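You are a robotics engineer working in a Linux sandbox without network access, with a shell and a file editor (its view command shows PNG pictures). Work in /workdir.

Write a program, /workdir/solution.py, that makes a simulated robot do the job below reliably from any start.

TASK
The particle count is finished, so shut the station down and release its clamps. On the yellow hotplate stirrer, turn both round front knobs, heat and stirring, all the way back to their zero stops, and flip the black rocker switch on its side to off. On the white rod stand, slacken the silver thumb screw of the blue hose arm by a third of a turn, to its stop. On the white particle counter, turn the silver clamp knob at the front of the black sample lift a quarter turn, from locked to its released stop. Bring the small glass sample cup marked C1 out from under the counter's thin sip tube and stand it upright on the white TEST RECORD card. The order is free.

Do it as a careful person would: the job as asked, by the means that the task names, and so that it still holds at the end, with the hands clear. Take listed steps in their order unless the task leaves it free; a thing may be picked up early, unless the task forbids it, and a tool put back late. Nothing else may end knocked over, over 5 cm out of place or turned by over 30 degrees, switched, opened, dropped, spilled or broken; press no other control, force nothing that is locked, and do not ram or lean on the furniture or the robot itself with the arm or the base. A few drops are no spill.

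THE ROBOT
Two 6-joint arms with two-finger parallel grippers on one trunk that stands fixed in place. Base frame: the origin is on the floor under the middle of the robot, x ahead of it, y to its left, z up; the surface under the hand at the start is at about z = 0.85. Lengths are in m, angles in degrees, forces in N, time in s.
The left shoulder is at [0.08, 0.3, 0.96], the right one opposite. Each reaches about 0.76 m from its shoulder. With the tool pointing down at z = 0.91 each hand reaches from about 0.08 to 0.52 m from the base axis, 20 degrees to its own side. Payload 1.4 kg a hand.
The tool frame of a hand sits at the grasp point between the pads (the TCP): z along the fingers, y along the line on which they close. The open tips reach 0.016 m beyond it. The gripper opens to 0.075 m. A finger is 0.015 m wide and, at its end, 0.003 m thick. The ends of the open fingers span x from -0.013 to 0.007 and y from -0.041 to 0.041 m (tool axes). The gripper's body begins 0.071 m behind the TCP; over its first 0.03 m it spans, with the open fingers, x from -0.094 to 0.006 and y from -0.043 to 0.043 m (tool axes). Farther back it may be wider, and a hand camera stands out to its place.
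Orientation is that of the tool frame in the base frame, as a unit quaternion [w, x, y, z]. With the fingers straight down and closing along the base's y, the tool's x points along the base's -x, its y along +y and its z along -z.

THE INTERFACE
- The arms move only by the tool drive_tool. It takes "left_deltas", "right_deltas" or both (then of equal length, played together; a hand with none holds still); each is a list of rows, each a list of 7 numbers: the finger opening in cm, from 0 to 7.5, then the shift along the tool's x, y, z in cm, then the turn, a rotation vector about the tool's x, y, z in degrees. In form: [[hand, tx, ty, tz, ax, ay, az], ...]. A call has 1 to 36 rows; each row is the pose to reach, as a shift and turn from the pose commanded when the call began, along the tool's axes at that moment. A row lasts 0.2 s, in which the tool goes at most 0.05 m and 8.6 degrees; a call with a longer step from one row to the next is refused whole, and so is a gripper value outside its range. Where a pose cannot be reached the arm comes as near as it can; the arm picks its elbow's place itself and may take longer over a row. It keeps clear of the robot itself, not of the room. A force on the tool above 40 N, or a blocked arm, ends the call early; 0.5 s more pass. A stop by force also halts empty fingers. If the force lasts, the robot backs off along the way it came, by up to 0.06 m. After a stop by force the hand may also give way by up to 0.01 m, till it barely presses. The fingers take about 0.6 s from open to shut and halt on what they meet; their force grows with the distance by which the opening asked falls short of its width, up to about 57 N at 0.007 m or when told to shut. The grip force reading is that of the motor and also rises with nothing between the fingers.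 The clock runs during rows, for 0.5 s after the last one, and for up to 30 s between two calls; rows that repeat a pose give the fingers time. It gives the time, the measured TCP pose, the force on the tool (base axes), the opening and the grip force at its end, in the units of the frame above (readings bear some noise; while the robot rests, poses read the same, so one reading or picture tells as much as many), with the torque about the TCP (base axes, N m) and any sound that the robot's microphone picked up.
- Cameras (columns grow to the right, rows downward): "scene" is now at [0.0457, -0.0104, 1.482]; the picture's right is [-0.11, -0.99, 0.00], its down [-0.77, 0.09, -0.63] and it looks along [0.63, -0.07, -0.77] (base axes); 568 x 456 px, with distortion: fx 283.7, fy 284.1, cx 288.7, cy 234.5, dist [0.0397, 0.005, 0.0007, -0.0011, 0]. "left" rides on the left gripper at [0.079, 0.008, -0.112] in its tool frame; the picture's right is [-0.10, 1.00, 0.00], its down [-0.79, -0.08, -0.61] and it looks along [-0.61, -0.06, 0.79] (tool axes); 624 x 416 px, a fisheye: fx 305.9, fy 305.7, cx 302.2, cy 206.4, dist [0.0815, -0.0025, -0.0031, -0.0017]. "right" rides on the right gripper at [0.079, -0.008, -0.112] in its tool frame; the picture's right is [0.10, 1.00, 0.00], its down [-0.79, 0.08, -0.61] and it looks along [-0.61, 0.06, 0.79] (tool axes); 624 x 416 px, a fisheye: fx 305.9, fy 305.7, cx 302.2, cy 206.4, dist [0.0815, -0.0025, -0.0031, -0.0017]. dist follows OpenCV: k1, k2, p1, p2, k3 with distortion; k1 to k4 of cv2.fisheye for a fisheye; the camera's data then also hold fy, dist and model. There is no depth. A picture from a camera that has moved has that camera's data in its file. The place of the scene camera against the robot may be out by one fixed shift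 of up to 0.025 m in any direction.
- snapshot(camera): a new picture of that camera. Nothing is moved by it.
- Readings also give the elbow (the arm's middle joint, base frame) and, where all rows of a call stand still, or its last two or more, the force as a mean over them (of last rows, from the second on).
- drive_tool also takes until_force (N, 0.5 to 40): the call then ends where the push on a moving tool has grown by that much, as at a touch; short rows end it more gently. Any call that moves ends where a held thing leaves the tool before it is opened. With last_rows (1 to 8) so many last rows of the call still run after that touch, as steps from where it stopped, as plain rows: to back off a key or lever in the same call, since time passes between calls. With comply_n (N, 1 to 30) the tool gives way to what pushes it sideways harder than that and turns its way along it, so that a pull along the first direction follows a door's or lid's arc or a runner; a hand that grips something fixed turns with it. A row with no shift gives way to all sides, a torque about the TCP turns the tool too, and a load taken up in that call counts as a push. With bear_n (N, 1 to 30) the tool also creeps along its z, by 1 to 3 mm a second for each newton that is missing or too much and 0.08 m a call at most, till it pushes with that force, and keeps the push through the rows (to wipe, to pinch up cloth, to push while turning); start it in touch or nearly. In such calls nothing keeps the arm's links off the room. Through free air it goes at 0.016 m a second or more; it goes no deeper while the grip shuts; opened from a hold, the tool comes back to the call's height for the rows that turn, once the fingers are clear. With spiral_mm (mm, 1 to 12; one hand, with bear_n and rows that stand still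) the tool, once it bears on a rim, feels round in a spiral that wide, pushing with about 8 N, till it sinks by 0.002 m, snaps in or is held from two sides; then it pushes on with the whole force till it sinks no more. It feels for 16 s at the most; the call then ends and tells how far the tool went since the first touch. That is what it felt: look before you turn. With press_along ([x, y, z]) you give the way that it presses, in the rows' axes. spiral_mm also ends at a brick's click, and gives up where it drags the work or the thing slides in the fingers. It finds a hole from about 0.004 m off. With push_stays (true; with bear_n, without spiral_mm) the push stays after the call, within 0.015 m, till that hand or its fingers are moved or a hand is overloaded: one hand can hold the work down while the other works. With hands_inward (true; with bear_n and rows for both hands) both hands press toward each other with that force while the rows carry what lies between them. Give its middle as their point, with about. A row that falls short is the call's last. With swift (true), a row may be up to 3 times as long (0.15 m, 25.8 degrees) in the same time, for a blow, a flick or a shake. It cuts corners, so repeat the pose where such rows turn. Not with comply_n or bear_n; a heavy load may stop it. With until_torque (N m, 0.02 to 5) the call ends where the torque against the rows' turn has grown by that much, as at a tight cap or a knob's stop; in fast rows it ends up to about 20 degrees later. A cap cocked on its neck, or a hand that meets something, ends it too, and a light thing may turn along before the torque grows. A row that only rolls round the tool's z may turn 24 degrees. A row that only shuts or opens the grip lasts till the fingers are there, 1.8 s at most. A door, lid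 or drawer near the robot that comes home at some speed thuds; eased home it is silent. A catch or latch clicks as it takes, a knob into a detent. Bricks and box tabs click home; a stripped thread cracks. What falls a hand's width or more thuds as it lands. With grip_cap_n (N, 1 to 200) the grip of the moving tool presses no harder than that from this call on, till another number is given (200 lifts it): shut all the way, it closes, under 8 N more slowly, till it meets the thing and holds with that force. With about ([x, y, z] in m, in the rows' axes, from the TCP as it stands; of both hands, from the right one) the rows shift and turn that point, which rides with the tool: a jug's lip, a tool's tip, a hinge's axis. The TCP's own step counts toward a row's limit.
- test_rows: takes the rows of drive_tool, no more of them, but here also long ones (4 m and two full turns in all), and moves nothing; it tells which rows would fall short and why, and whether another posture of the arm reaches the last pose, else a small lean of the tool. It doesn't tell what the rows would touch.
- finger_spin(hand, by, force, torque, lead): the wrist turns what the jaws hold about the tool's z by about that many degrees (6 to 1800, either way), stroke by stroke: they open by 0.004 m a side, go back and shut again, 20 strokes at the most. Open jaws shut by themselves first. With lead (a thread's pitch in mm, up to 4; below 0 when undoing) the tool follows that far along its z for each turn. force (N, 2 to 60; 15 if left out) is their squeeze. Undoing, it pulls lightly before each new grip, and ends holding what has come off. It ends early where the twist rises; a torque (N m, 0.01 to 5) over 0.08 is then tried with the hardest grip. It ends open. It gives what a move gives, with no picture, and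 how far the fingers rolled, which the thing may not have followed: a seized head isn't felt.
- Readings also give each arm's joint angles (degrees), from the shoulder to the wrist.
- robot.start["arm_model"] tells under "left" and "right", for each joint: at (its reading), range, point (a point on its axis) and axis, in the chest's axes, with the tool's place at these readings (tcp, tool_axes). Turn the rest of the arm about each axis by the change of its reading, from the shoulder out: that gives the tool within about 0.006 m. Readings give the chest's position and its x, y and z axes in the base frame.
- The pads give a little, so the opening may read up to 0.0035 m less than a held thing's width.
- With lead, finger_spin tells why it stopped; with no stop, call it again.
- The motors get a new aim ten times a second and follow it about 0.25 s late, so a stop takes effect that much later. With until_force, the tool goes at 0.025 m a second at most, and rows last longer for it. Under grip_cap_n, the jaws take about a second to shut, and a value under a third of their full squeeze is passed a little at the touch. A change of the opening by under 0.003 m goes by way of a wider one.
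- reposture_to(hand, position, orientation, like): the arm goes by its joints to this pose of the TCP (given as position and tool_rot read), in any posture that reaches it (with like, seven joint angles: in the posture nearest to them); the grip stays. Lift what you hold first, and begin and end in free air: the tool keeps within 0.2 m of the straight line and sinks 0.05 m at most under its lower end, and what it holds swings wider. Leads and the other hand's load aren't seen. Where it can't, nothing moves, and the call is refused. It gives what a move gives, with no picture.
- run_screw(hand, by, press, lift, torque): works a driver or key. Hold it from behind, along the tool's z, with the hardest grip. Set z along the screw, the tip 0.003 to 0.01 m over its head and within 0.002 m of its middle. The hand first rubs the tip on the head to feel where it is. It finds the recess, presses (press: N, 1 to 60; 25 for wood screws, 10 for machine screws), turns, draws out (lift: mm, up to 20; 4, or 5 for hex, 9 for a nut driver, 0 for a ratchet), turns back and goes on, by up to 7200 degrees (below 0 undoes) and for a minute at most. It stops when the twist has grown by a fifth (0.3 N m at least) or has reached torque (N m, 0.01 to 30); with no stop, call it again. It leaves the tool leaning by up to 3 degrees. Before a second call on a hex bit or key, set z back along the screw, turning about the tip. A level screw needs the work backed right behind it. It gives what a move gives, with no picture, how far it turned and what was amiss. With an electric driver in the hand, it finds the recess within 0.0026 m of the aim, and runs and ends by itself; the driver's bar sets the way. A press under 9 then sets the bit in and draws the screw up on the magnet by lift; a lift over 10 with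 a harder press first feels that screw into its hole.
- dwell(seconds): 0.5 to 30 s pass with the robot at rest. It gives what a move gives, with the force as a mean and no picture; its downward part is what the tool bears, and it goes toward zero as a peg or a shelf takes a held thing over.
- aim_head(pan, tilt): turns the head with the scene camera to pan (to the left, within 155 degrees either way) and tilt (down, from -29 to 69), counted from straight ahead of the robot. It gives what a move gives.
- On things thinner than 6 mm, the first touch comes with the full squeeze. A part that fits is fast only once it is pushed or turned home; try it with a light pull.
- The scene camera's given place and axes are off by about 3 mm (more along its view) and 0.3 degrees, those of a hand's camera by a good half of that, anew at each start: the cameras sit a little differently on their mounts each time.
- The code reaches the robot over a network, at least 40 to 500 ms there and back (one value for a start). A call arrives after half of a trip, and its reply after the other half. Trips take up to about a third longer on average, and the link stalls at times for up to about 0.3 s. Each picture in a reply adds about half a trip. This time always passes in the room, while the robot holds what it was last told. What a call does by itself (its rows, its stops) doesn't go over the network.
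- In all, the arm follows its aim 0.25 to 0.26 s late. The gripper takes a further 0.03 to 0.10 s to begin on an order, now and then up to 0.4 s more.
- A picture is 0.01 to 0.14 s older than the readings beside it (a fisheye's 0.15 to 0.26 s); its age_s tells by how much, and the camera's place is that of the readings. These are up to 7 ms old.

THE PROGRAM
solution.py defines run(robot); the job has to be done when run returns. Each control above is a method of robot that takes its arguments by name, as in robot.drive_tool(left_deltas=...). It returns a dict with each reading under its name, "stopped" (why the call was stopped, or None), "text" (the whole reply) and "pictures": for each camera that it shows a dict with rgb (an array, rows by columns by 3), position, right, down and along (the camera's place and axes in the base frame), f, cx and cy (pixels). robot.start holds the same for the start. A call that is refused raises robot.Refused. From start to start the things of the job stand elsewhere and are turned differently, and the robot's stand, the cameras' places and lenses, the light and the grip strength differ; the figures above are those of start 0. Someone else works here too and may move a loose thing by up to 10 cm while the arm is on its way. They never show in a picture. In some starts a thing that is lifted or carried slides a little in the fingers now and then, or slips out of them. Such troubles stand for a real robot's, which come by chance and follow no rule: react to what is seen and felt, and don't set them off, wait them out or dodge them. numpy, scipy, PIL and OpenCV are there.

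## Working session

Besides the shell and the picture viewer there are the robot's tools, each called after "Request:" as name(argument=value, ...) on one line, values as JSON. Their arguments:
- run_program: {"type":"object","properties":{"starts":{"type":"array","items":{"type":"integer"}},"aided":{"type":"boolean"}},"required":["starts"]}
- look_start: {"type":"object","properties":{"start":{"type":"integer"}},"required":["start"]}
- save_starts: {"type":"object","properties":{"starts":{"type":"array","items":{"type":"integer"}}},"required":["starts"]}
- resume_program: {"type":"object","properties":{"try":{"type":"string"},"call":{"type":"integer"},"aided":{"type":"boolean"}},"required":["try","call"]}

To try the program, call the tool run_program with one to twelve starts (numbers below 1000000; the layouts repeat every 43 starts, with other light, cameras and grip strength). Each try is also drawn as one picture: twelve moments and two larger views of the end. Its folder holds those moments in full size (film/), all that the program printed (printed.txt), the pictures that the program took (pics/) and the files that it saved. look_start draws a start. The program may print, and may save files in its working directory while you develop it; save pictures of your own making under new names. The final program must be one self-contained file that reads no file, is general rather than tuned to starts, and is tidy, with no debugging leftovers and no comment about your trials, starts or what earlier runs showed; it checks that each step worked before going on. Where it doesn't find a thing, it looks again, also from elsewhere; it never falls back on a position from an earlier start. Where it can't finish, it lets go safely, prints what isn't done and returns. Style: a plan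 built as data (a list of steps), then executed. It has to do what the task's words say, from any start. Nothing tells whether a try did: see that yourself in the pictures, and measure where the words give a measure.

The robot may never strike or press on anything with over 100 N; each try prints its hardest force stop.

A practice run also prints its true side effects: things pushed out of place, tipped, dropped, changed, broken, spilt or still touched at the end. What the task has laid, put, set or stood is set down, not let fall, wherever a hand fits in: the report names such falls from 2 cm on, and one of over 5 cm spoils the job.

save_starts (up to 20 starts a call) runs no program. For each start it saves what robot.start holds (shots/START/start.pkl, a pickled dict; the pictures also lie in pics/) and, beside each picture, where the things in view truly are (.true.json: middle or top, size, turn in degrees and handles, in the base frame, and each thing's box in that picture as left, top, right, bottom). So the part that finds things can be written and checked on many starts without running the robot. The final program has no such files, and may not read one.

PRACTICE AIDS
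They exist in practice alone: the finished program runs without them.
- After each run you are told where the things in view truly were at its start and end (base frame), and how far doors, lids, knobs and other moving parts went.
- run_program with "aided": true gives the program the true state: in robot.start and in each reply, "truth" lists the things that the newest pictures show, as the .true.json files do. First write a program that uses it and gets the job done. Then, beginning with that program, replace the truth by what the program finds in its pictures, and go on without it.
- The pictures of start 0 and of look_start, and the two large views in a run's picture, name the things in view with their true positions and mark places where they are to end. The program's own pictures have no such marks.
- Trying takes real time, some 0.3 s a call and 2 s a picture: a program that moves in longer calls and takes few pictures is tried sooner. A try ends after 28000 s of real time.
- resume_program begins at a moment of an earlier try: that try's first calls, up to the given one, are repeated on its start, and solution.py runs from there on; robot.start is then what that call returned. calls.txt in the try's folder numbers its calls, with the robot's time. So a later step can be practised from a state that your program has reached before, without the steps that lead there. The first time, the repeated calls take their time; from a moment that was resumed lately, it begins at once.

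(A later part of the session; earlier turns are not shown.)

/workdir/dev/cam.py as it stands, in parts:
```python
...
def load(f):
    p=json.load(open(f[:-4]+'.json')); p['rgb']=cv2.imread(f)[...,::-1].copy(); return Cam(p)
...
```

Request:
run_program(starts=[4000,4001,4004,4006,4007,4009,4013,4019,4026,4028,4033,4040])

```text
start 4000: the program ran to its end; ended at 323 s after 207 calls; force stops 0; side effects: none; picture: runs/043_start4000/film.png
truly, at the start (base frame, m): heat knob middle [0.558, -0.499, 0.901], turned to 120.0 degrees (shut 0.0, open 270.0); stirring knob middle [0.501, -0.561, 0.901], turned to 135.0 degrees (shut 0.0, open 270.0); stirrer power switch middle [0.697, -0.54, 0.902], turned to 13.0 degrees (shut -13.0, open 13.0); arm thumb screw middle [0.493, -0.717, 1.152], turned to 0.0 degrees (shut 0.0, open 120.0); lift clamp knob middle [0.141, -0.91, 0.902], turned to 0.0 degrees (shut 0.0, open 90.0); sample cup middle [0.209, -0.864, 0.892], turned -146.0 degrees; test record card middle [0.216, -0.66, 0.851], turned -62.0 degrees; sample lift middle [0.199, -0.909, 0.884], slid to -0.0 (shut 0.0, open 0.035); tube stand middle [0.535, -0.815, 1.21], turned -135.0 degrees; control key middle [0.015, -0.993, 0.873], slid to -0.0 (shut 0.0, open 0.003); shift key middle [0.024, -1.012, 0.874], slid to -0.0 (shut 0.0, open 0.003); caps lock key middle [0.042, -1.02, 0.876], slid to -0.0 (shut 0.0, open 0.003); tab key middle [0.059, -1.03, 0.878], slid to -0.0 (shut 0.0, open 0.003); function key middle [0.002, -1.01, 0.873], slid to -0.0 (shut 0.0, open 0.003); system key middle [-0.01, -1.025, 0.873], slid to -0.0 (shut 0.0, open 0.003); tote lid middle [0.332, -0.863, 0.539], turned -135.0 degrees
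truly, at the end (base frame, m): heat knob middle [0.558, -0.499, 0.901], turned to 0.0 degrees (shut 0.0, open 270.0); stirring knob middle [0.501, -0.561, 0.901], turned to 0.0 degrees (shut 0.0, open 270.0); stirrer power switch middle [0.698, -0.541, 0.902], turned to -10.8 degrees (shut -13.0, open 13.0); arm thumb screw middle [0.493, -0.716, 1.084], turned to 120.0 degrees (shut 0.0, open 120.0); lift clamp knob middle [0.141, -0.91, 0.902], turned to 90.0 degrees (shut 0.0, open 90.0); sample cup middle [0.216, -0.662, 0.87], turned -148.0 degrees; test record card middle [0.216, -0.661, 0.851], turned -62.0 degrees; blue hose arm middle [0.538, -0.714, 1.097], turned to -0.0 degrees (shut 0.0, open 110.0)
truly, parts that move: heat knob turns from 0 (shut) to 270 (open) degrees: 120 at the start, -0 to 120 on the way, 0 at the end; stirring knob turns from 0 (shut) to 270 (open) degrees: 135 at the start, -0 to 135 on the way, 0 at the end; stirrer power switch turns from -13 (shut) to 13 (open) degrees: 13 at the start, -11.2 to 13 on the way, -10.8 at the end; arm thumb screw turns from 0 (shut) to 120 (open) degrees: 0 at the start, 0 to 120 on the way, 120 at the end; lift clamp knob turns from 0 (shut) to 90 (open) degrees: 0 at the start, 0 to 90 on the way, 90 at the end; sample lift slides from 0 (shut) to 35 (open) mm: -0 at the start, -0 to -0 on the way, -0 at the end; control key slides from 0 (shut) to 3 (open) mm: -0 at the start, -0 to -0 on the way, -0 at the end; shift key slides from 0 (shut) to 3 (open) mm: -0 at the start, -0 to -0 on the way, -0 at the end

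start 4001: the program ran to its end; ended at 431 s after 241 calls; force stops 0; side effects: none; picture: runs/043_start4001/film.png
truly, at the start (base frame, m): heat knob middle [0.498, -0.009, 0.901], turned to 120.0 degrees (shut 0.0, open 270.0); stirring knob middle [0.501, -0.093, 0.901], turned to 135.0 degrees (shut 0.0, open 270.0); stirrer power switch middle [0.625, 0.061, 0.902], turned to 13.0 degrees (shut -13.0, open 13.0); arm thumb screw middle [0.605, -0.208, 1.152], turned to 0.0 degrees (shut 0.0, open 120.0); lift clamp knob middle [0.493, -0.594, 0.902], turned to 0.0 degrees (shut 0.0, open 90.0); sample cup middle [0.533, -0.477, 0.892], turned 95.0 degrees; test record card middle [0.365, -0.247, 0.851], turned 150.0 degrees; sample lift middle [0.534, -0.552, 0.884], slid to -0.0 (shut 0.0, open 0.035); tube stand middle [0.705, -0.248, 1.21], turned -90.0 degrees; hotplate stirrer middle [0.649, -0.044, 0.9], turned -87.0 degrees; blue hose arm middle [0.636, -0.175, 1.165], turned to 0.0 degrees (shut 0.0, open 110.0); big beaker middle [0.676, -0.034, 1.03], turned -38.0 degrees; tote lid middle [0.595, -0.425, 0.539], turned -90.0 degrees
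truly, at the end (base frame, m): heat knob middle [0.498, -0.009, 0.901], turned to 0.0 degrees (shut 0.0, open 270.0); stirring knob middle [0.501, -0.093, 0.901], turned to 0.0 degrees (shut 0.0, open 270.0); stirrer power switch middle [0.626, 0.061, 0.902], turned to -13.0 degrees (shut -13.0, open 13.0); arm thumb screw middle [0.605, -0.207, 1.083], turned to 120.0 degrees (shut 0.0, open 120.0); lift clamp knob middle [0.493, -0.594, 0.902], turned to 90.0 degrees (shut 0.0, open 90.0); sample cup middle [0.365, -0.248, 0.87], turned 94.0 degrees; test record card middle [0.369, -0.247, 0.851], turned 150.0 degrees; sample lift middle [0.534, -0.552, 0.884], slid to -0.0 (shut 0.0, open 0.035); boss sleeve middle [0.632, -0.227, 1.086], slid to -0.069 (shut -0.25, open 0.3)
truly, parts that move: heat knob turns from 0 (shut) to 270 (open) degrees: 120 at the start, -0 to 120.1 on the way, 0 at the end; stirring knob turns from 0 (shut) to 270 (open) degrees: 135 at the start, -0 to 135 on the way, 0 at the end; stirrer power switch turns from -13 (shut) to 13 (open) degrees: 13 at the start, -13 to 13 on the way, -13 at the end; arm thumb screw turns from 0 (shut) to 120 (open) degrees: 0 at the start, 0 to 120 on the way, 120 at the end; lift clamp knob turns from 0 (shut) to 90 (open) degrees: 0 at the start, 0 to 90 on the way, 90 at the end; sample lift slides from 0 (shut) to 35 (open) mm: -0 at the start, -0 to -0 on the way, -0 at the end; blue hose arm turns from 0 (shut) to 110 (open) degrees: 0 at the start, 0 to 2.7 on the way, -0 at the end; boss sleeve slides from -250 (shut) to 300 (open) mm: -0 at the start, -69 to -0 on the way, -69 at the end

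start 4004: the program ran to its end; ended at 392 s after 235 calls; force stops 0; side effects: none; picture: runs/043_start4004/film.png
truly, at the start (base frame, m): heat knob middle [0.648, 0.241, 0.901], turned to 120.0 degrees (shut 0.0, open 270.0); stirring knob middle [0.651, 0.157, 0.901], turned to 135.0 degrees (shut 0.0, open 270.0); arm thumb screw middle [0.755, 0.042, 1.152], turned to 0.0 degrees (shut 0.0, open 120.0); lift clamp knob middle [0.643, -0.344, 0.902], turned to 0.0 degrees (shut 0.0, open 90.0); sample cup middle [0.662, -0.251, 0.892], turned -137.0 degrees; test record card middle [0.567, -0.137, 0.851], turned -174.0 degrees; sample lift middle [0.684, -0.302, 0.884], slid to -0.0 (shut 0.0, open 0.035); control key middle [0.613, -0.492, 0.873], slid to -0.0 (shut 0.0, open 0.003); function key middle [0.616, -0.513, 0.873], slid to -0.0 (shut 0.0, open 0.003); shift key middle [0.633, -0.499, 0.874], slid to -0.0 (shut 0.0, open 0.003); caps lock key middle [0.651, -0.491, 0.876], slid to -0.0 (shut 0.0, open 0.003); system key middle [0.618, -0.532, 0.873], slid to -0.0 (shut 0.0, open 0.003); tab key middle [0.67, -0.487, 0.878], slid to -0.0 (shut 0.0, open 0.003); letter z key middle [0.637, -0.529, 0.874], slid to -0.0 (shut 0.0, open 0.003); alt key middle [0.621, -0.55, 0.873], slid to -0.0 (shut 0.0, open 0.003); letter a key middle [0.654, -0.517, 0.876], slid to -0.0 (shut 0.0, open 0.003)
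truly, at the end (base frame, m): heat knob middle [0.648, 0.241, 0.901], turned to 0.0 degrees (shut 0.0, open 270.0); stirring knob middle [0.651, 0.157, 0.901], turned to 0.0 degrees (shut 0.0, open 270.0); stirrer power switch middle [0.776, 0.311, 0.902], turned to -13.0 degrees (shut -13.0, open 13.0); arm thumb screw middle [0.755, 0.042, 1.084], turned to 119.9 degrees (shut 0.0, open 120.0); lift clamp knob middle [0.643, -0.344, 0.902], turned to 90.0 degrees (shut 0.0, open 90.0); sample cup middle [0.568, -0.133, 0.87], turned -135.0 degrees; test record card middle [0.572, -0.135, 0.851], turned -174.0 degrees; control key middle [0.613, -0.492, 0.873], slid to -0.0 (shut 0.0, open 0.003); function key middle [0.616, -0.513, 0.873], slid to -0.0 (shut 0.0, open 0.003); system key middle [0.618, -0.532, 0.873], slid to -0.0 (shut 0.0, open 0.003); shift key middle [0.633, -0.499, 0.874], slid to -0.0 (shut 0.0, open 0.003); alt key middle [0.621, -0.55, 0.873], slid to -0.0 (shut 0.0, open 0.003); letter z key middle [0.637, -0.529, 0.874], slid to -0.0 (shut 0.0, open 0.003); caps lock key middle [0.651, -0.491, 0.876], slid to -0.0 (shut 0.0, open 0.003)
truly, parts that move: heat knob turns from 0 (shut) to 270 (open) degrees: 120 at the start, -0 to 120 on the way, 0 at the end; stirring knob turns from 0 (shut) to 270 (open) degrees: 135 at the start, -0 to 135 on the way, 0 at the end; arm thumb screw turns from 0 (shut) to 120 (open) degrees: 0 at the start, 0 to 120 on the way, 119.9 at the end; lift clamp knob turns from 0 (shut) to 90 (open) degrees: 0 at the start, 0 to 90 on the way, 90 at the end; sample lift slides from 0 (shut) to 35 (open) mm: -0 at the start, -0 to -0 on the way, -0 at the end; control key slides from 0 (shut) to 3 (open)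 mm: -0 at the start, -0 to -0 on the way, -0 at the end; function key slides from 0 (shut) to 3 (open) mm: -0 at the start, -0 to -0 on the way, -0 at the end; shift key slides from 0 (shut) to 3 (open) mm: -0 at the start, -0 to -0 on the way, -0 at the end

start 4006: the program ran to its end; ended at 407 s after 241 calls; force stops 0; side effects: none; picture: runs/043_start4006/film.png
truly, at the start (base frame, m): heat knob middle [0.548, 0.141, 0.901], turned to 120.0 degrees (shut 0.0, open 270.0); stirring knob middle [0.551, 0.057, 0.901], turned to 135.0 degrees (shut 0.0, open 270.0); arm thumb screw middle [0.655, -0.058, 1.152], turned to 0.0 degrees (shut 0.0, open 120.0); lift clamp knob middle [0.543, -0.444, 0.902], turned to 0.0 degrees (shut 0.0, open 90.0); sample cup middle [0.598, -0.336, 0.892], turned -177.0 degrees; test record card middle [0.41, -0.09, 0.851], turned 147.0 degrees; sample lift middle [0.584, -0.402, 0.884], slid to -0.0 (shut 0.0, open 0.035); control key middle [0.513, -0.592, 0.873], slid to -0.0 (shut 0.0, open 0.003); shift key middle [0.533, -0.599, 0.874], slid to -0.0 (shut 0.0, open 0.003); caps lock key middle [0.551, -0.591, 0.876], slid to -0.0 (shut 0.0, open 0.003); tab key middle [0.57, -0.587, 0.878], slid to -0.0 (shut 0.0, open 0.003); function key middle [0.516, -0.613, 0.873], slid to -0.0 (shut 0.0, open 0.003); grave key middle [0.588, -0.58, 0.88], slid to -0.0 (shut 0.0, open 0.003); escape key middle [0.605, -0.577, 0.882], slid to -0.0 (shut 0.0, open 0.003); system key middle [0.518, -0.632, 0.873], slid to -0.0 (shut 0.0, open 0.003); letter a key middle [0.554, -0.617, 0.876], slid to -0.0 (shut 0.0, open 0.003)
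truly, at the end (base frame, m): heat knob middle [0.548, 0.141, 0.901], turned to 0.1 degrees (shut 0.0, open 270.0); stirring knob middle [0.551, 0.057, 0.901], turned to 0.0 degrees (shut 0.0, open 270.0); arm thumb screw middle [0.655, -0.058, 1.084], turned to 120.0 degrees (shut 0.0, open 120.0); lift clamp knob middle [0.543, -0.444, 0.902], turned to 90.0 degrees (shut 0.0, open 90.0); sample cup middle [0.408, -0.086, 0.87], turned -176.0 degrees; test record card middle [0.412, -0.089, 0.851], turned 147.0 degrees; sample lift middle [0.584, -0.402, 0.884], slid to -0.0 (shut 0.0, open 0.035); control key middle [0.513, -0.592, 0.873], slid to -0.0 (shut 0.0, open 0.003); function key middle [0.516, -0.613, 0.873], slid to -0.0 (shut 0.0, open 0.003); shift key middle [0.533, -0.599, 0.874], slid to -0.0 (shut 0.0, open 0.003); caps lock key middle [0.551, -0.591, 0.876], slid to -0.0 (shut 0.0, open 0.003); system key middle [0.518, -0.632, 0.873], slid to -0.0 (shut 0.0, open 0.003); tab key middle [0.57, -0.587, 0.878], slid to -0.0 (shut 0.0, open 0.003); letter z key middle [0.537, -0.629, 0.874], slid to -0.0 (shut 0.0, open 0.003); alt key middle [0.521, -0.65, 0.873], slid to -0.0 (shut 0.0, open 0.003); grave key middle [0.588, -0.58, 0.88], slid to -0.0 (shut 0.0, open 0.003)
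truly, parts that move: heat knob turns from 0 (shut) to 270 (open) degrees: 120 at the start, -0 to 120 on the way, 0.1 at the end; stirring knob turns from 0 (shut) to 270 (open) degrees: 135 at the start, -0 to 135 on the way, 0 at the end; arm thumb screw turns from 0 (shut) to 120 (open) degrees: 0 at the start, 0 to 120 on the way, 120 at the end; lift clamp knob turns from 0 (shut) to 90 (open) degrees: 0 at the start, 0 to 90 on the way, 90 at the end; sample lift slides from 0 (shut) to 35 (open) mm: -0 at the start, -0 to -0 on the way, -0 at the end; control key slides from 0 (shut) to 3 (open) mm: -0 at the start, -0 to -0 on the way, -0 at the end; shift key slides from 0 (shut) to 3 (open) mm: -0 at the start, -0 to -0 on the way, -0 at the end; caps lock key slides from 0 (shut) to 3 (open) mm: -0 at the start, -0 to -0 on the way, -0 at the end

start 4007: the program ran to its end; ended at 391 s after 229 calls; force stops 0; side effects: none; picture: runs/043_start4007/film.png
truly, at the start (base frame, m): heat knob middle [0.548, -0.159, 0.901], turned to 120.0 degrees (shut 0.0, open 270.0); stirring knob middle [0.551, -0.243, 0.901], turned to 135.0 degrees (shut 0.0, open 270.0); stirrer power switch middle [0.675, -0.089, 0.902], turned to 13.0 degrees (shut -13.0, open 13.0); arm thumb screw middle [0.655, -0.358, 1.152], turned to 0.0 degrees (shut 0.0, open 120.0); sample cup middle [0.59, -0.62, 0.892], turned 81.0 degrees; test record card middle [0.392, -0.496, 0.851], turned -87.0 degrees; hotplate stirrer middle [0.699, -0.194, 0.9], turned -87.0 degrees; tube stand middle [0.755, -0.398, 1.21], turned -90.0 degrees; big beaker middle [0.726, -0.184, 1.03], turned -38.0 degrees; blue hose arm middle [0.686, -0.325, 1.165], turned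 to 0.0 degrees (shut 0.0, open 110.0); sample lift middle [0.584, -0.702, 0.884], slid to -0.0 (shut 0.0, open 0.035)
truly, at the end (base frame, m): heat knob middle [0.548, -0.159, 0.901], turned to 0.0 degrees (shut 0.0, open 270.0); stirring knob middle [0.551, -0.243, 0.901], turned to 0.0 degrees (shut 0.0, open 270.0); stirrer power switch middle [0.676, -0.089, 0.902], turned to -13.0 degrees (shut -13.0, open 13.0); arm thumb screw middle [0.655, -0.358, 1.084], turned to 120.0 degrees (shut 0.0, open 120.0); lift clamp knob middle [0.543, -0.744, 0.902], turned to 90.0 degrees (shut 0.0, open 90.0); sample cup middle [0.391, -0.494, 0.87], turned 81.0 degrees; test record card middle [0.393, -0.497, 0.851], turned -88.0 degrees
truly, parts that move: heat knob turns from 0 (shut) to 270 (open) degrees: 120 at the start, -0 to 120 on the way, 0 at the end; stirring knob turns from 0 (shut) to 270 (open) degrees: 135 at the start, -0 to 135 on the way, 0 at the end; stirrer power switch turns from -13 (shut) to 13 (open) degrees: 13 at the start, -13 to 13 on the way, -13 at the end; arm thumb screw turns from 0 (shut) to 120 (open) degrees: 0 at the start, 0 to 120 on the way, 120 at the end; blue hose arm turns from 0 (shut) to 110 (open) degrees: 0 at the start, 0 to 3 on the way, -0 at the end; sample lift slides from 0 (shut) to 35 (open) mm: -0 at the start, -0 to -0 on the way, -0 at the end; lift clamp knob turns from 0 (shut) to 90 (open) degrees: 0 at the start, 0 to 90 on the way, 90 at the end; boss sleeve slides from -250 (shut) to 300 (open) mm: -0 at the start, -68.2 to -0 on the way, -68.2 at the end

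start 4009: the program ran to its end; ended at 406 s after 249 calls; force stops 0; side effects: none; picture: runs/043_start4009/film.png
truly, at the start (base frame, m): heat knob middle [0.648, 0.191, 0.901], turned to 120.0 degrees (shut 0.0, open 270.0); stirring knob middle [0.651, 0.107, 0.901], turned to 135.0 degrees (shut 0.0, open 270.0); arm thumb screw middle [0.755, -0.008, 1.152], turned to 0.0 degrees (shut 0.0, open 120.0); lift clamp knob middle [0.643, -0.394, 0.902], turned to 0.0 degrees (shut 0.0, open 90.0); sample cup middle [0.667, -0.278, 0.892], turned 152.0 degrees; test record card middle [0.533, 0.028, 0.851], turned -44.0 degrees; sample lift middle [0.684, -0.352, 0.884], slid to -0.0 (shut 0.0, open 0.035); control key middle [0.613, -0.542, 0.873], slid to -0.0 (shut 0.0, open 0.003); function key middle [0.616, -0.563, 0.873], slid to -0.0 (shut 0.0, open 0.003); shift key middle [0.633, -0.549, 0.874], slid to -0.0 (shut 0.0, open 0.003); caps lock key middle [0.651, -0.541, 0.876], slid to -0.0 (shut 0.0, open 0.003); system key middle [0.618, -0.582, 0.873], slid to -0.0 (shut 0.0, open 0.003); tab key middle [0.67, -0.537, 0.878], slid to -0.0 (shut 0.0, open 0.003); letter z key middle [0.637, -0.579, 0.874], slid to -0.0 (shut 0.0, open 0.003); grave key middle [0.688, -0.53, 0.88], slid to -0.0 (shut 0.0, open 0.003); letter a key middle [0.654, -0.567, 0.876], slid to -0.0 (shut 0.0, open 0.003)
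truly, at the end (base frame, m): heat knob middle [0.648, 0.191, 0.901], turned to 0.0 degrees (shut 0.0, open 270.0); stirring knob middle [0.651, 0.107, 0.901], turned to 0.0 degrees (shut 0.0, open 270.0); arm thumb screw middle [0.755, -0.007, 1.084], turned to 120.0 degrees (shut 0.0, open 120.0); lift clamp knob middle [0.643, -0.394, 0.902], turned to 90.0 degrees (shut 0.0, open 90.0); sample cup middle [0.537, 0.026, 0.87], turned 151.0 degrees; test record card middle [0.534, 0.028, 0.851], turned -44.0 degrees; control key middle [0.613, -0.542, 0.873], slid to -0.0 (shut 0.0, open 0.003); function key middle [0.616, -0.563, 0.873], slid to -0.0 (shut 0.0, open 0.003); shift key middle [0.633, -0.549, 0.874], slid to -0.0 (shut 0.0, open 0.003); system key middle [0.618, -0.582, 0.873], slid to -0.0 (shut 0.0, open 0.003)
truly, parts that move: heat knob turns from 0 (shut) to 270 (open) degrees: 120 at the start, -0 to 120 on the way, 0 at the end; stirring knob turns from 0 (shut) to 270 (open) degrees: 135 at the start, -0 to 135 on the way, 0 at the end; arm thumb screw turns from 0 (shut) to 120 (open) degrees: 0 at the start, 0 to 120 on the way, 120 at the end; lift clamp knob turns from 0 (shut) to 90 (open) degrees: 0 at the start, 0 to 90 on the way, 90 at the end; sample lift slides from 0 (shut) to 35 (open) mm: -0 at the start, -0 to -0 on the way, -0 at the end; control key slides from 0 (shut) to 3 (open) mm: -0 at the start, -0 to -0 on the way, -0 at the end; function key slides from 0 (shut) to 3 (open) mm: -0 at the start, -0 to -0 on the way, -0 at the end; shift key slides from 0 (shut) to 3 (open) mm: -0 at the start, -0 to -0 on the way, -0 at the end

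start 4013: the program ran to its end; ended at 460 s after 249 calls; force stops 0; side effects: none; picture: runs/043_start4013/film.png
truly, at the start (base frame, m): heat knob middle [0.648, 0.141, 0.901], turned to 120.0 degrees (shut 0.0, open 270.0); stirring knob middle [0.651, 0.057, 0.901], turned to 135.0 degrees (shut 0.0, open 270.0); arm thumb screw middle [0.755, -0.058, 1.152], turned to 0.0 degrees (shut 0.0, open 120.0); lift clamp knob middle [0.643, -0.444, 0.902], turned to 0.0 degrees (shut 0.0, open 90.0); sample cup middle [0.661, -0.385, 0.892], turned -123.0 degrees; test record card middle [0.541, -0.132, 0.851], turned -110.0 degrees; sample lift middle [0.684, -0.402, 0.884], slid to -0.0 (shut 0.0, open 0.035); control key middle [0.613, -0.592, 0.873], slid to -0.0 (shut 0.0, open 0.003); shift key middle [0.633, -0.599, 0.874], slid to -0.0 (shut 0.0, open 0.003); function key middle [0.616, -0.613, 0.873], slid to -0.0 (shut 0.0, open 0.003); caps lock key middle [0.651, -0.591, 0.876], slid to -0.0 (shut 0.0, open 0.003); tab key middle [0.67, -0.587, 0.878], slid to -0.0 (shut 0.0, open 0.003); system key middle [0.618, -0.632, 0.873], slid to -0.0 (shut 0.0, open 0.003); grave key middle [0.688, -0.58, 0.88], slid to -0.0 (shut 0.0, open 0.003); letter z key middle [0.637, -0.629, 0.874], slid to -0.0 (shut 0.0, open 0.003); letter a key middle [0.654, -0.617, 0.876], slid to -0.0 (shut 0.0, open 0.003)
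truly, at the end (base frame, m): heat knob middle [0.648, 0.141, 0.901], turned to 0.1 degrees (shut 0.0, open 270.0); stirring knob middle [0.651, 0.057, 0.901], turned to 0.0 degrees (shut 0.0, open 270.0); arm thumb screw middle [0.757, -0.055, 1.078], turned to 120.0 degrees (shut 0.0, open 120.0); lift clamp knob middle [0.643, -0.444, 0.902], turned to 90.0 degrees (shut 0.0, open 90.0); sample cup middle [0.542, -0.13, 0.87], turned -123.0 degrees; test record card middle [0.544, -0.131, 0.851], turned -110.0 degrees
truly, parts that move: heat knob turns from 0 (shut) to 270 (open) degrees: 120 at the start, -0 to 120 on the way, 0.1 at the end; stirring knob turns from 0 (shut) to 270 (open) degrees: 135 at the start, -0 to 135 on the way, 0 at the end; arm thumb screw turns from 0 (shut) to 120 (open) degrees: 0 at the start, 0 to 120 on the way, 120 at the end; lift clamp knob turns from 0 (shut) to 90 (open) degrees: 0 at the start, 0 to 90 on the way, 90 at the end; sample lift slides from 0 (shut) to 35 (open) mm: -0 at the start, -0 to -0 on the way, -0 at the end; control key slides from 0 (shut) to 3 (open) mm: -0 at the start, -0 to -0 on the way, -0 at the end; shift key slides from 0 (shut) to 3 (open) mm: -0 at the start, -0 to -0 on the way, -0 at the end; function key slides from 0 (shut) to 3 (open) mm: -0 at the start, -0 to -0 on the way, -0 at the end

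start 4019: the program ran to its end; ended at 421 s after 255 calls; force stops 0; side effects: none; picture: runs/043_start4019/film.png
truly, at the start (base frame, m): heat knob middle [0.648, 0.241, 0.901], turned to 120.0 degrees (shut 0.0, open 270.0); stirring knob middle [0.651, 0.157, 0.901], turned to 135.0 degrees (shut 0.0, open 270.0); arm thumb screw middle [0.755, 0.042, 1.152], turned to 0.0 degrees (shut 0.0, open 120.0); lift clamp knob middle [0.643, -0.344, 0.902], turned to 0.0 degrees (shut 0.0, open 90.0); sample cup middle [0.695, -0.233, 0.892], turned 6.0 degrees; test record card middle [0.541, -0.108, 0.851], turned 9.0 degrees; sample lift middle [0.684, -0.302, 0.884], slid to -0.0 (shut 0.0, open 0.035); control key middle [0.613, -0.492, 0.873], slid to -0.0 (shut 0.0, open 0.003); function key middle [0.616, -0.513, 0.873], slid to -0.0 (shut 0.0, open 0.003); shift key middle [0.633, -0.499, 0.874], slid to -0.0 (shut 0.0, open 0.003); caps lock key middle [0.651, -0.491, 0.876], slid to -0.0 (shut 0.0, open 0.003); system key middle [0.618, -0.532, 0.873], slid to -0.0 (shut 0.0, open 0.003); tab key middle [0.67, -0.487, 0.878], slid to -0.0 (shut 0.0, open 0.003); letter z key middle [0.637, -0.529, 0.874], slid to -0.0 (shut 0.0, open 0.003); alt key middle [0.621, -0.55, 0.873], slid to -0.0 (shut 0.0, open 0.003); letter a key middle [0.654, -0.517, 0.876], slid to -0.0 (shut 0.0, open 0.003)
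truly, at the end (base frame, m): heat knob middle [0.648, 0.241, 0.901], turned to 0.0 degrees (shut 0.0, open 270.0); stirring knob middle [0.651, 0.157, 0.901], turned to 0.0 degrees (shut 0.0, open 270.0); stirrer power switch middle [0.776, 0.311, 0.902], turned to -13.0 degrees (shut -13.0, open 13.0); arm thumb screw middle [0.755, 0.042, 1.084], turned to 120.0 degrees (shut 0.0, open 120.0); lift clamp knob middle [0.643, -0.344, 0.902], turned to 90.0 degrees (shut 0.0, open 90.0); sample cup middle [0.54, -0.106, 0.87], turned 5.0 degrees; test record card middle [0.543, -0.107, 0.851], turned 9.0 degrees; control key middle [0.613, -0.492, 0.873], slid to -0.0 (shut 0.0, open 0.003); function key middle [0.616, -0.513, 0.873], slid to -0.0 (shut 0.0, open 0.003); system key middle [0.618, -0.532, 0.873], slid to -0.0 (shut 0.0, open 0.003); shift key middle [0.633, -0.499, 0.874], slid to -0.0 (shut 0.0, open 0.003); alt key middle [0.621, -0.55, 0.873], slid to -0.0 (shut 0.0, open 0.003); letter z key middle [0.637, -0.529, 0.874], slid to -0.0 (shut 0.0, open 0.003); caps lock key middle [0.651, -0.491, 0.876], slid to -0.0 (shut 0.0, open 0.003)
truly, parts that move: heat knob turns from 0 (shut) to 270 (open) degrees: 120 at the start, -0 to 120.1 on the way, 0 at the end; stirring knob turns from 0 (shut) to 270 (open) degrees: 135 at the start, -0 to 135 on the way, 0 at the end; arm thumb screw turns from 0 (shut) to 120 (open) degrees: 0 at the start, 0 to 120 on the way, 120 at the end; lift clamp knob turns from 0 (shut) to 90 (open) degrees: 0 at the start, 0 to 90 on the way, 90 at the end; sample lift slides from 0 (shut) to 35 (open) mm: -0 at the start, -0 to -0 on the way, -0 at the end; control key slides from 0 (shut) to 3 (open) mm: -0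 at the start, -0 to -0 on the way, -0 at the end; function key slides from 0 (shut) to 3 (open) mm: -0 at the start, -0 to -0 on the way, -0 at the end; shift key slides from 0 (shut) to 3 (open) mm: -0 at the start, -0 to -0 on the way, -0 at the end

start 4026: the program ran to its end; ended at 454 s after 258 calls; force stops 0; side effects: none; picture: runs/043_start4026/film.png
truly, at the start (base frame, m): heat knob middle [0.598, 0.091, 0.901], turned to 120.0 degrees (shut 0.0, open 270.0); stirring knob middle [0.601, 0.007, 0.901], turned to 135.0 degrees (shut 0.0, open 270.0); stirrer power switch middle [0.725, 0.161, 0.902], turned to 13.0 degrees (shut -13.0, open 13.0); arm thumb screw middle [0.705, -0.108, 1.152], turned to 0.0 degrees (shut 0.0, open 120.0); lift clamp knob middle [0.593, -0.494, 0.902], turned to 0.0 degrees (shut 0.0, open 90.0); sample cup middle [0.619, -0.371, 0.892], turned 133.0 degrees; test record card middle [0.49, -0.183, 0.851], turned 32.0 degrees; sample lift middle [0.634, -0.452, 0.884], slid to -0.0 (shut 0.0, open 0.035); control key middle [0.563, -0.642, 0.873], slid to -0.0 (shut 0.0, open 0.003); shift key middle [0.583, -0.649, 0.874], slid to -0.0 (shut 0.0, open 0.003); caps lock key middle [0.601, -0.641, 0.876], slid to -0.0 (shut 0.0, open 0.003); function key middle [0.566, -0.663, 0.873], slid to -0.0 (shut 0.0, open 0.003); tab key middle [0.62, -0.637, 0.878], slid to -0.0 (shut 0.0, open 0.003); grave key middle [0.638, -0.63, 0.88], slid to -0.0 (shut 0.0, open 0.003); escape key middle [0.655, -0.627, 0.882], slid to -0.0 (shut 0.0, open 0.003); system key middle [0.568, -0.682, 0.873], slid to -0.0 (shut 0.0, open 0.003)
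truly, at the end (base frame, m): heat knob middle [0.598, 0.091, 0.901], turned to 0.0 degrees (shut 0.0, open 270.0); stirring knob middle [0.601, 0.007, 0.901], turned to 0.1 degrees (shut 0.0, open 270.0); arm thumb screw middle [0.705, -0.107, 1.083], turned to 120.0 degrees (shut 0.0, open 120.0); lift clamp knob middle [0.593, -0.494, 0.902], turned to 90.0 degrees (shut 0.0, open 90.0); sample cup middle [0.497, -0.181, 0.87], turned 130.0 degrees; test record card middle [0.493, -0.18, 0.851], turned 32.0 degrees; sample lift middle [0.634, -0.452, 0.884], slid to -0.0 (shut 0.0, open 0.035); control key middle [0.563, -0.642, 0.873], slid to -0.0 (shut 0.0, open 0.003)
truly, parts that move: heat knob turns from 0 (shut) to 270 (open) degrees: 120 at the start, -0 to 120 on the way, 0 at the end; stirring knob turns from 0 (shut) to 270 (open) degrees: 135 at the start, -0 to 135 on the way, 0.1 at the end; stirrer power switch turns from -13 (shut) to 13 (open) degrees: 13 at the start, -13 to 13 on the way, -13 at the end; arm thumb screw turns from 0 (shut) to 120 (open) degrees: 0 at the start, 0 to 120 on the way, 120 at the end; lift clamp knob turns from 0 (shut) to 90 (open) degrees: 0 at the start, 0 to 90 on the way, 90 at the end; sample lift slides from 0 (shut) to 35 (open) mm: -0 at the start, -0 to -0 on the way, -0 at the end; control key slides from 0 (shut) to 3 (open) mm: -0 at the start, -0 to -0 on the way, -0 at the end; shift key slides from 0 (shut) to 3 (open) mm: -0 at the start, -0 to -0 on the way, -0 at the end

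start 4028: the program ran to its end; ended at 427 s after 236 calls; force stops 0; side effects: none; picture: runs/043_start4028/film.png
truly, at the start (base frame, m): heat knob middle [0.548, 0.441, 0.901], turned to 120.0 degrees (shut 0.0, open 270.0); stirring knob middle [0.551, 0.357, 0.901], turned to 135.0 degrees (shut 0.0, open 270.0); arm thumb screw middle [0.655, 0.242, 1.152], turned to 0.0 degrees (shut 0.0, open 120.0); lift clamp knob middle [0.543, -0.144, 0.902], turned to 0.0 degrees (shut 0.0, open 90.0); sample cup middle [0.593, -0.083, 0.892], turned 90.0 degrees; test record card middle [0.395, 0.16, 0.851], turned 89.0 degrees; control key middle [0.513, -0.292, 0.873], slid to -0.0 (shut 0.0, open 0.003); function key middle [0.516, -0.313, 0.873], slid to -0.0 (shut 0.0, open 0.003); system key middle [0.518, -0.332, 0.873], slid to -0.0 (shut 0.0, open 0.003); tab key middle [0.57, -0.287, 0.878], slid to -0.0 (shut 0.0, open 0.003); space key middle [0.529, -0.414, 0.873], slid to -0.0 (shut 0.0, open 0.003); letter q key middle [0.573, -0.31, 0.878], slid to -0.0 (shut 0.0, open 0.003); grave key middle [0.588, -0.28, 0.88], slid to -0.0 (shut 0.0, open 0.003); one key middle [0.59, -0.298, 0.88], slid to -0.0 (shut 0.0, open 0.003); two key middle [0.593, -0.317, 0.88], slid to -0.0 (shut 0.0, open 0.003); letter n key middle [0.549, -0.423, 0.874], slid to -0.0 (shut 0.0, open 0.003)
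truly, at the end (base frame, m): heat knob middle [0.548, 0.441, 0.901], turned to 0.0 degrees (shut 0.0, open 270.0); stirring knob middle [0.551, 0.357, 0.901], turned to 0.0 degrees (shut 0.0, open 270.0); arm thumb screw middle [0.655, 0.242, 1.085], turned to 120.0 degrees (shut 0.0, open 120.0); lift clamp knob middle [0.543, -0.144, 0.902], turned to 90.0 degrees (shut 0.0, open 90.0); sample cup middle [0.39, 0.163, 0.87], turned 90.0 degrees; test record card middle [0.397, 0.159, 0.851], turned 89.0 degrees; alt key middle [0.521, -0.35, 0.873], slid to -0.0 (shut 0.0, open 0.003); system key middle [0.518, -0.332, 0.873], slid to -0.0 (shut 0.0, open 0.003); function key middle [0.516, -0.313, 0.873], slid to -0.0 (shut 0.0, open 0.003); control key middle [0.513, -0.292, 0.873], slid to -0.0 (shut 0.0, open 0.003); space key middle [0.529, -0.414, 0.873], slid to -0.0 (shut 0.0, open 0.003); letter x key middle [0.539, -0.348, 0.874], slid to -0.0 (shut 0.0, open 0.003); letter z key middle [0.537, -0.329, 0.874], slid to -0.0 (shut 0.0, open 0.003); letter c key middle [0.542, -0.367, 0.874], slid to -0.0 (shut 0.0, open 0.003); letter v key middle [0.544, -0.386, 0.874], slid to -0.0 (shut 0.0, open 0.003); shift key middle [0.533, -0.299, 0.874], slid to -0.0 (shut 0.0, open 0.003)
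truly, parts that move: heat knob turns from 0 (shut) to 270 (open) degrees: 120 at the start, -0 to 120 on the way, 0 at the end; stirring knob turns from 0 (shut) to 270 (open) degrees: 135 at the start, -0 to 135 on the way, 0 at the end; arm thumb screw turns from 0 (shut) to 120 (open) degrees: 0 at the start, 0 to 120 on the way, 120 at the end; lift clamp knob turns from 0 (shut) to 90 (open) degrees: 0 at the start, 0 to 90 on the way, 90 at the end; control key slides from 0 (shut) to 3 (open) mm: -0 at the start, -0 to -0 on the way, -0 at the end; function key slides from 0 (shut) to 3 (open) mm: -0 at the start, -0 to -0 on the way, -0 at the end; system key slides from 0 (shut) to 3 (open) mm: -0 at the start, -0 to -0 on the way, -0 at the end; tab key slides from 0 (shut) to 3 (open) mm: -0 at the start, -0 to -0 on the way, -0 at the end

start 4033: the program ran to its end; ended at 469 s after 252 calls; force stops 0; side effects: none; picture: runs/043_start4033/film.png
truly, at the start (base frame, m): heat knob middle [0.648, 0.041, 0.901], turned to 120.0 degrees (shut 0.0, open 270.0); stirring knob middle [0.651, -0.043, 0.901], turned to 135.0 degrees (shut 0.0, open 270.0); stirrer power switch middle [0.775, 0.111, 0.902], turned to 13.0 degrees (shut -13.0, open 13.0); arm thumb screw middle [0.755, -0.158, 1.152], turned to 0.0 degrees (shut 0.0, open 120.0); lift clamp knob middle [0.643, -0.544, 0.902], turned to 0.0 degrees (shut 0.0, open 90.0); sample cup middle [0.677, -0.475, 0.892], turned 110.0 degrees; test record card middle [0.558, -0.2, 0.851], turned -175.0 degrees; sample lift middle [0.684, -0.502, 0.884], slid to -0.0 (shut 0.0, open 0.035); control key middle [0.613, -0.692, 0.873], slid to -0.0 (shut 0.0, open 0.003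)
truly, at the end (base frame, m): heat knob middle [0.648, 0.041, 0.901], turned to 0.0 degrees (shut 0.0, open 270.0); stirring knob middle [0.651, -0.043, 0.901], turned to 0.0 degrees (shut 0.0, open 270.0); stirrer power switch middle [0.776, 0.111, 0.902], turned to -13.0 degrees (shut -13.0, open 13.0); arm thumb screw middle [0.755, -0.158, 1.084], turned to 120.0 degrees (shut 0.0, open 120.0); lift clamp knob middle [0.643, -0.544, 0.902], turned to 90.0 degrees (shut 0.0, open 90.0); sample cup middle [0.56, -0.202, 0.87], turned 111.0 degrees; test record card middle [0.56, -0.199, 0.851], turned -175.0 degrees
truly, parts that move: heat knob turns from 0 (shut) to 270 (open) degrees: 120 at the start, -0 to 120 on the way, 0 at the end; stirring knob turns from 0 (shut) to 270 (open) degrees: 135 at the start, -0 to 135 on the way, 0 at the end; stirrer power switch turns from -13 (shut) to 13 (open) degrees: 13 at the start, -13 to 13 on the way, -13 at the end; arm thumb screw turns from 0 (shut) to 120 (open) degrees: 0 at the start, 0 to 120 on the way, 120 at the end; lift clamp knob turns from 0 (shut) to 90 (open) degrees: 0 at the start, 0 to 90 on the way, 90 at the end; sample lift slides from 0 (shut) to 35 (open) mm: -0 at the start, -0 to -0 on the way, -0 at the end; control key slides from 0 (shut) to 3 (open) mm: -0 at the start, -0 to -0 on the way, -0 at the end; blue hose arm turns from 0 (shut) to 110 (open) degrees: 0 at the start, 0 to 0.9 on the way, -0 at the end

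start 4040: the program ran to its end; ended at 354 s after 222 calls; force stops 0; side effects: none; picture: runs/043_start4040/film.png
truly, at the start (base frame, m): heat knob middle [0.598, 0.191, 0.901], turned to 120.0 degrees (shut 0.0, open 270.0); stirring knob middle [0.601, 0.107, 0.901], turned to 135.0 degrees (shut 0.0, open 270.0); arm thumb screw middle [0.705, -0.008, 1.152], turned to 0.0 degrees (shut 0.0, open 120.0); lift clamp knob middle [0.593, -0.394, 0.902], turned to 0.0 degrees (shut 0.0, open 90.0); sample cup middle [0.619, -0.282, 0.892], turned 95.0 degrees; test record card middle [0.53, -0.148, 0.851], turned 26.0 degrees; sample lift middle [0.634, -0.352, 0.884], slid to -0.0 (shut 0.0, open 0.035); control key middle [0.563, -0.542, 0.873], slid to -0.0 (shut 0.0, open 0.003); shift key middle [0.583, -0.549, 0.874], slid to -0.0 (shut 0.0, open 0.003); function key middle [0.566, -0.563, 0.873], slid to -0.0 (shut 0.0, open 0.003); caps lock key middle [0.601, -0.541, 0.876], slid to -0.0 (shut 0.0, open 0.003); tab key middle [0.62, -0.537, 0.878], slid to -0.0 (shut 0.0, open 0.003); system key middle [0.568, -0.582, 0.873], slid to -0.0 (shut 0.0, open 0.003); grave key middle [0.638, -0.53, 0.88], slid to -0.0 (shut 0.0, open 0.003); letter z key middle [0.587, -0.579, 0.874], slid to -0.0 (shut 0.0, open 0.003); letter a key middle [0.604, -0.567, 0.876], slid to -0.0 (shut 0.0, open 0.003)
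truly, at the end (base frame, m): heat knob middle [0.598, 0.191, 0.901], turned to 0.0 degrees (shut 0.0, open 270.0); stirring knob middle [0.601, 0.107, 0.901], turned to 0.0 degrees (shut 0.0, open 270.0); arm thumb screw middle [0.705, -0.007, 1.083], turned to 120.0 degrees (shut 0.0, open 120.0); lift clamp knob middle [0.593, -0.394, 0.902], turned to 90.0 degrees (shut 0.0, open 90.0); sample cup middle [0.527, -0.149, 0.87], turned 94.0 degrees; test record card middle [0.532, -0.147, 0.851], turned 26.0 degrees; control key middle [0.563, -0.542, 0.873], slid to -0.0 (shut 0.0, open 0.003); function key middle [0.566, -0.563, 0.873], slid to -0.0 (shut 0.0, open 0.003); shift key middle [0.583, -0.549, 0.874], slid to -0.0 (shut 0.0, open 0.003); system key middle [0.568, -0.582, 0.873], slid to -0.0 (shut 0.0, open 0.003); caps lock key middle [0.601, -0.541, 0.876], slid to -0.0 (shut 0.0, open 0.003); sample lift middle [0.634, -0.352, 0.884], slid to -0.0 (shut 0.0, open 0.035); alt key middle [0.571, -0.6, 0.873], slid to -0.0 (shut 0.0, open 0.003); letter z key middle [0.587, -0.579, 0.874], slid to -0.0 (shut 0.0, open 0.003); letter a key middle [0.604, -0.567, 0.876], slid to -0.0 (shut 0.0, open 0.003); tab key middle [0.62, -0.537, 0.878], slid to -0.0 (shut 0.0, open 0.003)
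truly, parts that move: heat knob turns from 0 (shut) to 270 (open) degrees: 120 at the start, -0 to 120 on the way, 0 at the end; stirring knob turns from 0 (shut) to 270 (open) degrees: 135 at the start, -0 to 135 on the way, 0 at the end; arm thumb screw turns from 0 (shut) to 120 (open) degrees: 0 at the start, 0 to 120 on the way, 120 at the end; lift clamp knob turns from 0 (shut) to 90 (open) degrees: 0 at the start, 0 to 90 on the way, 90 at the end; sample lift slides from 0 (shut) to 35 (open) mm: -0 at the start, -0 to -0 on the way, -0 at the end; control key slides from 0 (shut) to 3 (open) mm: -0 at the start, -0 to -0 on the way, -0 at the end; shift key slides from 0 (shut) to 3 (open) mm: -0 at the start, -0 to -0 on the way, -0 at the end; function key slides from 0 (shut) to 3 (open) mm: -0 at the start, -0 to -0 on the way, -0 at the end
```

```bash
cd /workdir; cp solution.py dev/clean_043.py; wc -c runs/043_*/printed.txt | tail -13; cat dev/fin.py | head -40; ls runs/043_start4006 runs/043_start4006/pics | grep -v json | tr '\n' ' '; cat runs/043_start4006/pics/$(ls runs/043_start4006/pics | grep json | sed -n 8p)
```

```text
0 runs/043_start4000/printed.txt
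0 runs/043_start4001/printed.txt
0 runs/043_start4004/printed.txt
0 runs/043_start4006/printed.txt
0 runs/043_start4007/printed.txt
0 runs/043_start4009/printed.txt
0 runs/043_start4013/printed.txt
0 runs/043_start4019/printed.txt
0 runs/043_start4026/printed.txt
0 runs/043_start4028/printed.txt
0 runs/043_start4033/printed.txt
0 runs/043_start4040/printed.txt
0 total
import pickle,sys,numpy as np
for run in sys.argv[1:]:
    L=pickle.load(open(run+'/log.pkl','rb')); T={}; H={}
    for e in L:
        if e['kind']!='fit':
            for t in e['out'].get('truth') or []:
                T[t['name']]=t
                if 'now' in t:
                    h=H.setdefault(t['name'],[])
                    if not h or abs(h[-1][1]-t['now'])>(0.002 if t['moves']=='slides' else 0.6): h.append((e['n'],t['now']))
    print(run)
    for k,h in H.items():
        if len(h)>1 or 'switch' in k: print('  ',k,h[:14], '...' if len(h)>14 else '', h[-1])
runs/043_start4006: calls.txt film film.png pics printed.txt solution.py  runs/043_start4006/pics: 000_left.png 000_right.png 000_scene.png 007_scene.png 011_left.png 015_left.png 018_left.png 031_left.png 034_left.png 038_left.png 041_left.png 056_left.png 060_left.png 074_left.png 077_left.png 100_left.png 103_left.png 108_right.png 112_right.png 115_right.png 149_right.png 153_right.png 156_right.png 160_right.png 163_right.png 176_right.png 180_right.png 183_right.png 186_right.png 211_right.png 232_right.png 235_right.png 238_right.png 242_right.png 253_right.png 256_right.png 259_right.png 270_right.png 273_right.png 276_right.png {"position": [0.3627, 0.0898, 1.0351], "right": [-0.0039, 0.9991, 0.0437], "down": [0.2337, -0.0416, 0.9714], "along": [0.9723, 0.014, -0.2333], "f": 305.9, "cx": 302.2, "cy": 206.4, "fy": 305.7, "dist": [0.0815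, -0.0025, -0.0031, -0.0017], "model": "fisheye", "age_s": 0.21}
```

```bash
cd /workdir; cat > dev/fin2.py <<'EOF'
import sys,glob,json,cv2,numpy as np
rows=[]
for run in sys.argv[1:]:
    F=[f for f in sorted(glob.glob(run+'/pics/*.png')) if 'scene' not in f and '/000_' not in f]
    J=[json.load(open(f[:-4]+'.json')) for f in F]
    k=[i for i,j in enumerate(J) if abs(j['right'][2])>0.75 and j['position'][2]<1.03 and i<32]
    groups=np.split(k,np.flatnonzero(np.diff(k)>1)+1); g=[x for x in groups if len(x)>=2 and np.linalg.norm(np.subtract(J[x[0]]['position'],J[x[1]]['position']))<0.012][-1]
    print(run,len(g),F[g[-1]][-13:])
    def crop(i,box,size): u0,v0,u1,v1=box; return cv2.resize(cv2.imread(F[i])[v0:v1,u0:u1],size,interpolation=cv2.INTER_CUBIC)
    im=np.hstack([crop(g[0],(300,120,420,240),(130,130)),crop(g[-1],(300,120,420,240),(130,130)),crop(g[-1]+1,(170,90,450,290),(182,130))])
    cv2.putText(im,run.split('start')[1],(3,12),0,0.45,(255,0,0),1); rows.append(im)
while len(rows)%3: rows.append(0*rows[0])
cv2.imwrite('view/a.png',np.vstack([np.hstack(rows[i:i+3]) for i in range(0,len(rows),3)]))
EOF
python dev/fin2.py runs/043_*
```

```text
runs/043_start4000 4 097_right.png
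runs/043_start4001 8 /124_left.png
runs/043_start4004 8 /131_left.png
runs/043_start4006 4 /100_left.png
runs/043_start4007 6 /112_left.png
runs/043_start4009 4 /088_left.png
runs/043_start4013 4 /121_left.png
runs/043_start4019 4 /087_left.png
runs/043_start4026 4 /129_left.png
runs/043_start4028 4 /093_left.png
runs/043_start4033 4 /139_left.png
runs/043_start4040 6 /111_left.png
```

View /workdir/view/a.png

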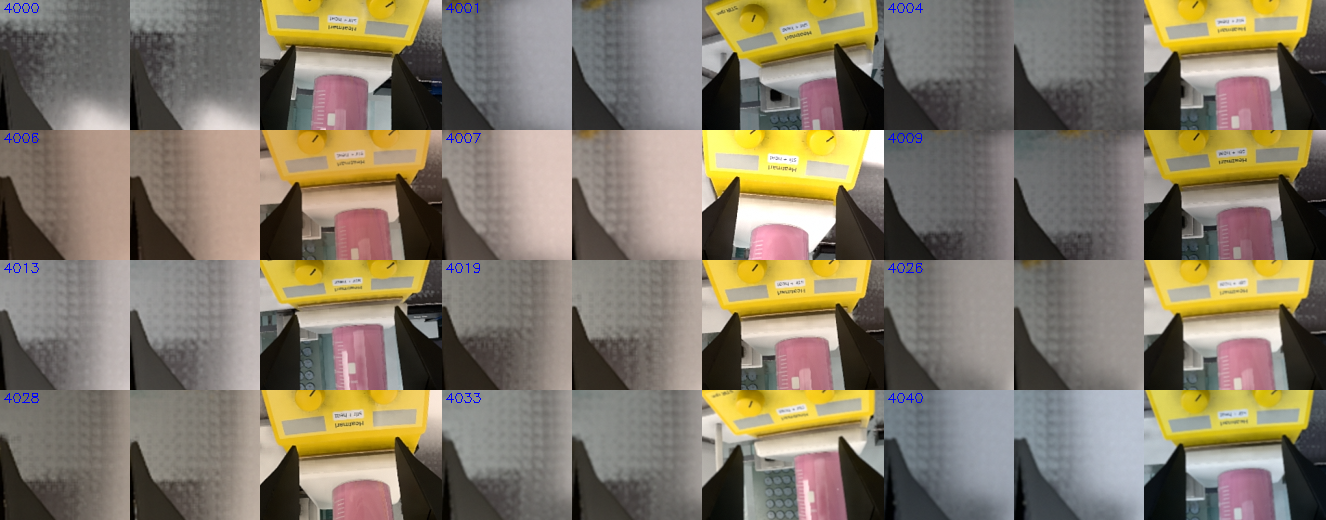

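```bash
cd /workdir; sed -i 's/(300,120,420,240)/(250,20,370,140)/g; s/,crop(g\[-1\]+1,(170,90,450,290),(182,130))//; s/(130,130)/(200,200)/g' dev/fin2.py; python dev/fin2.py runs/043_* >/dev/null
```

```text
(no output)
```

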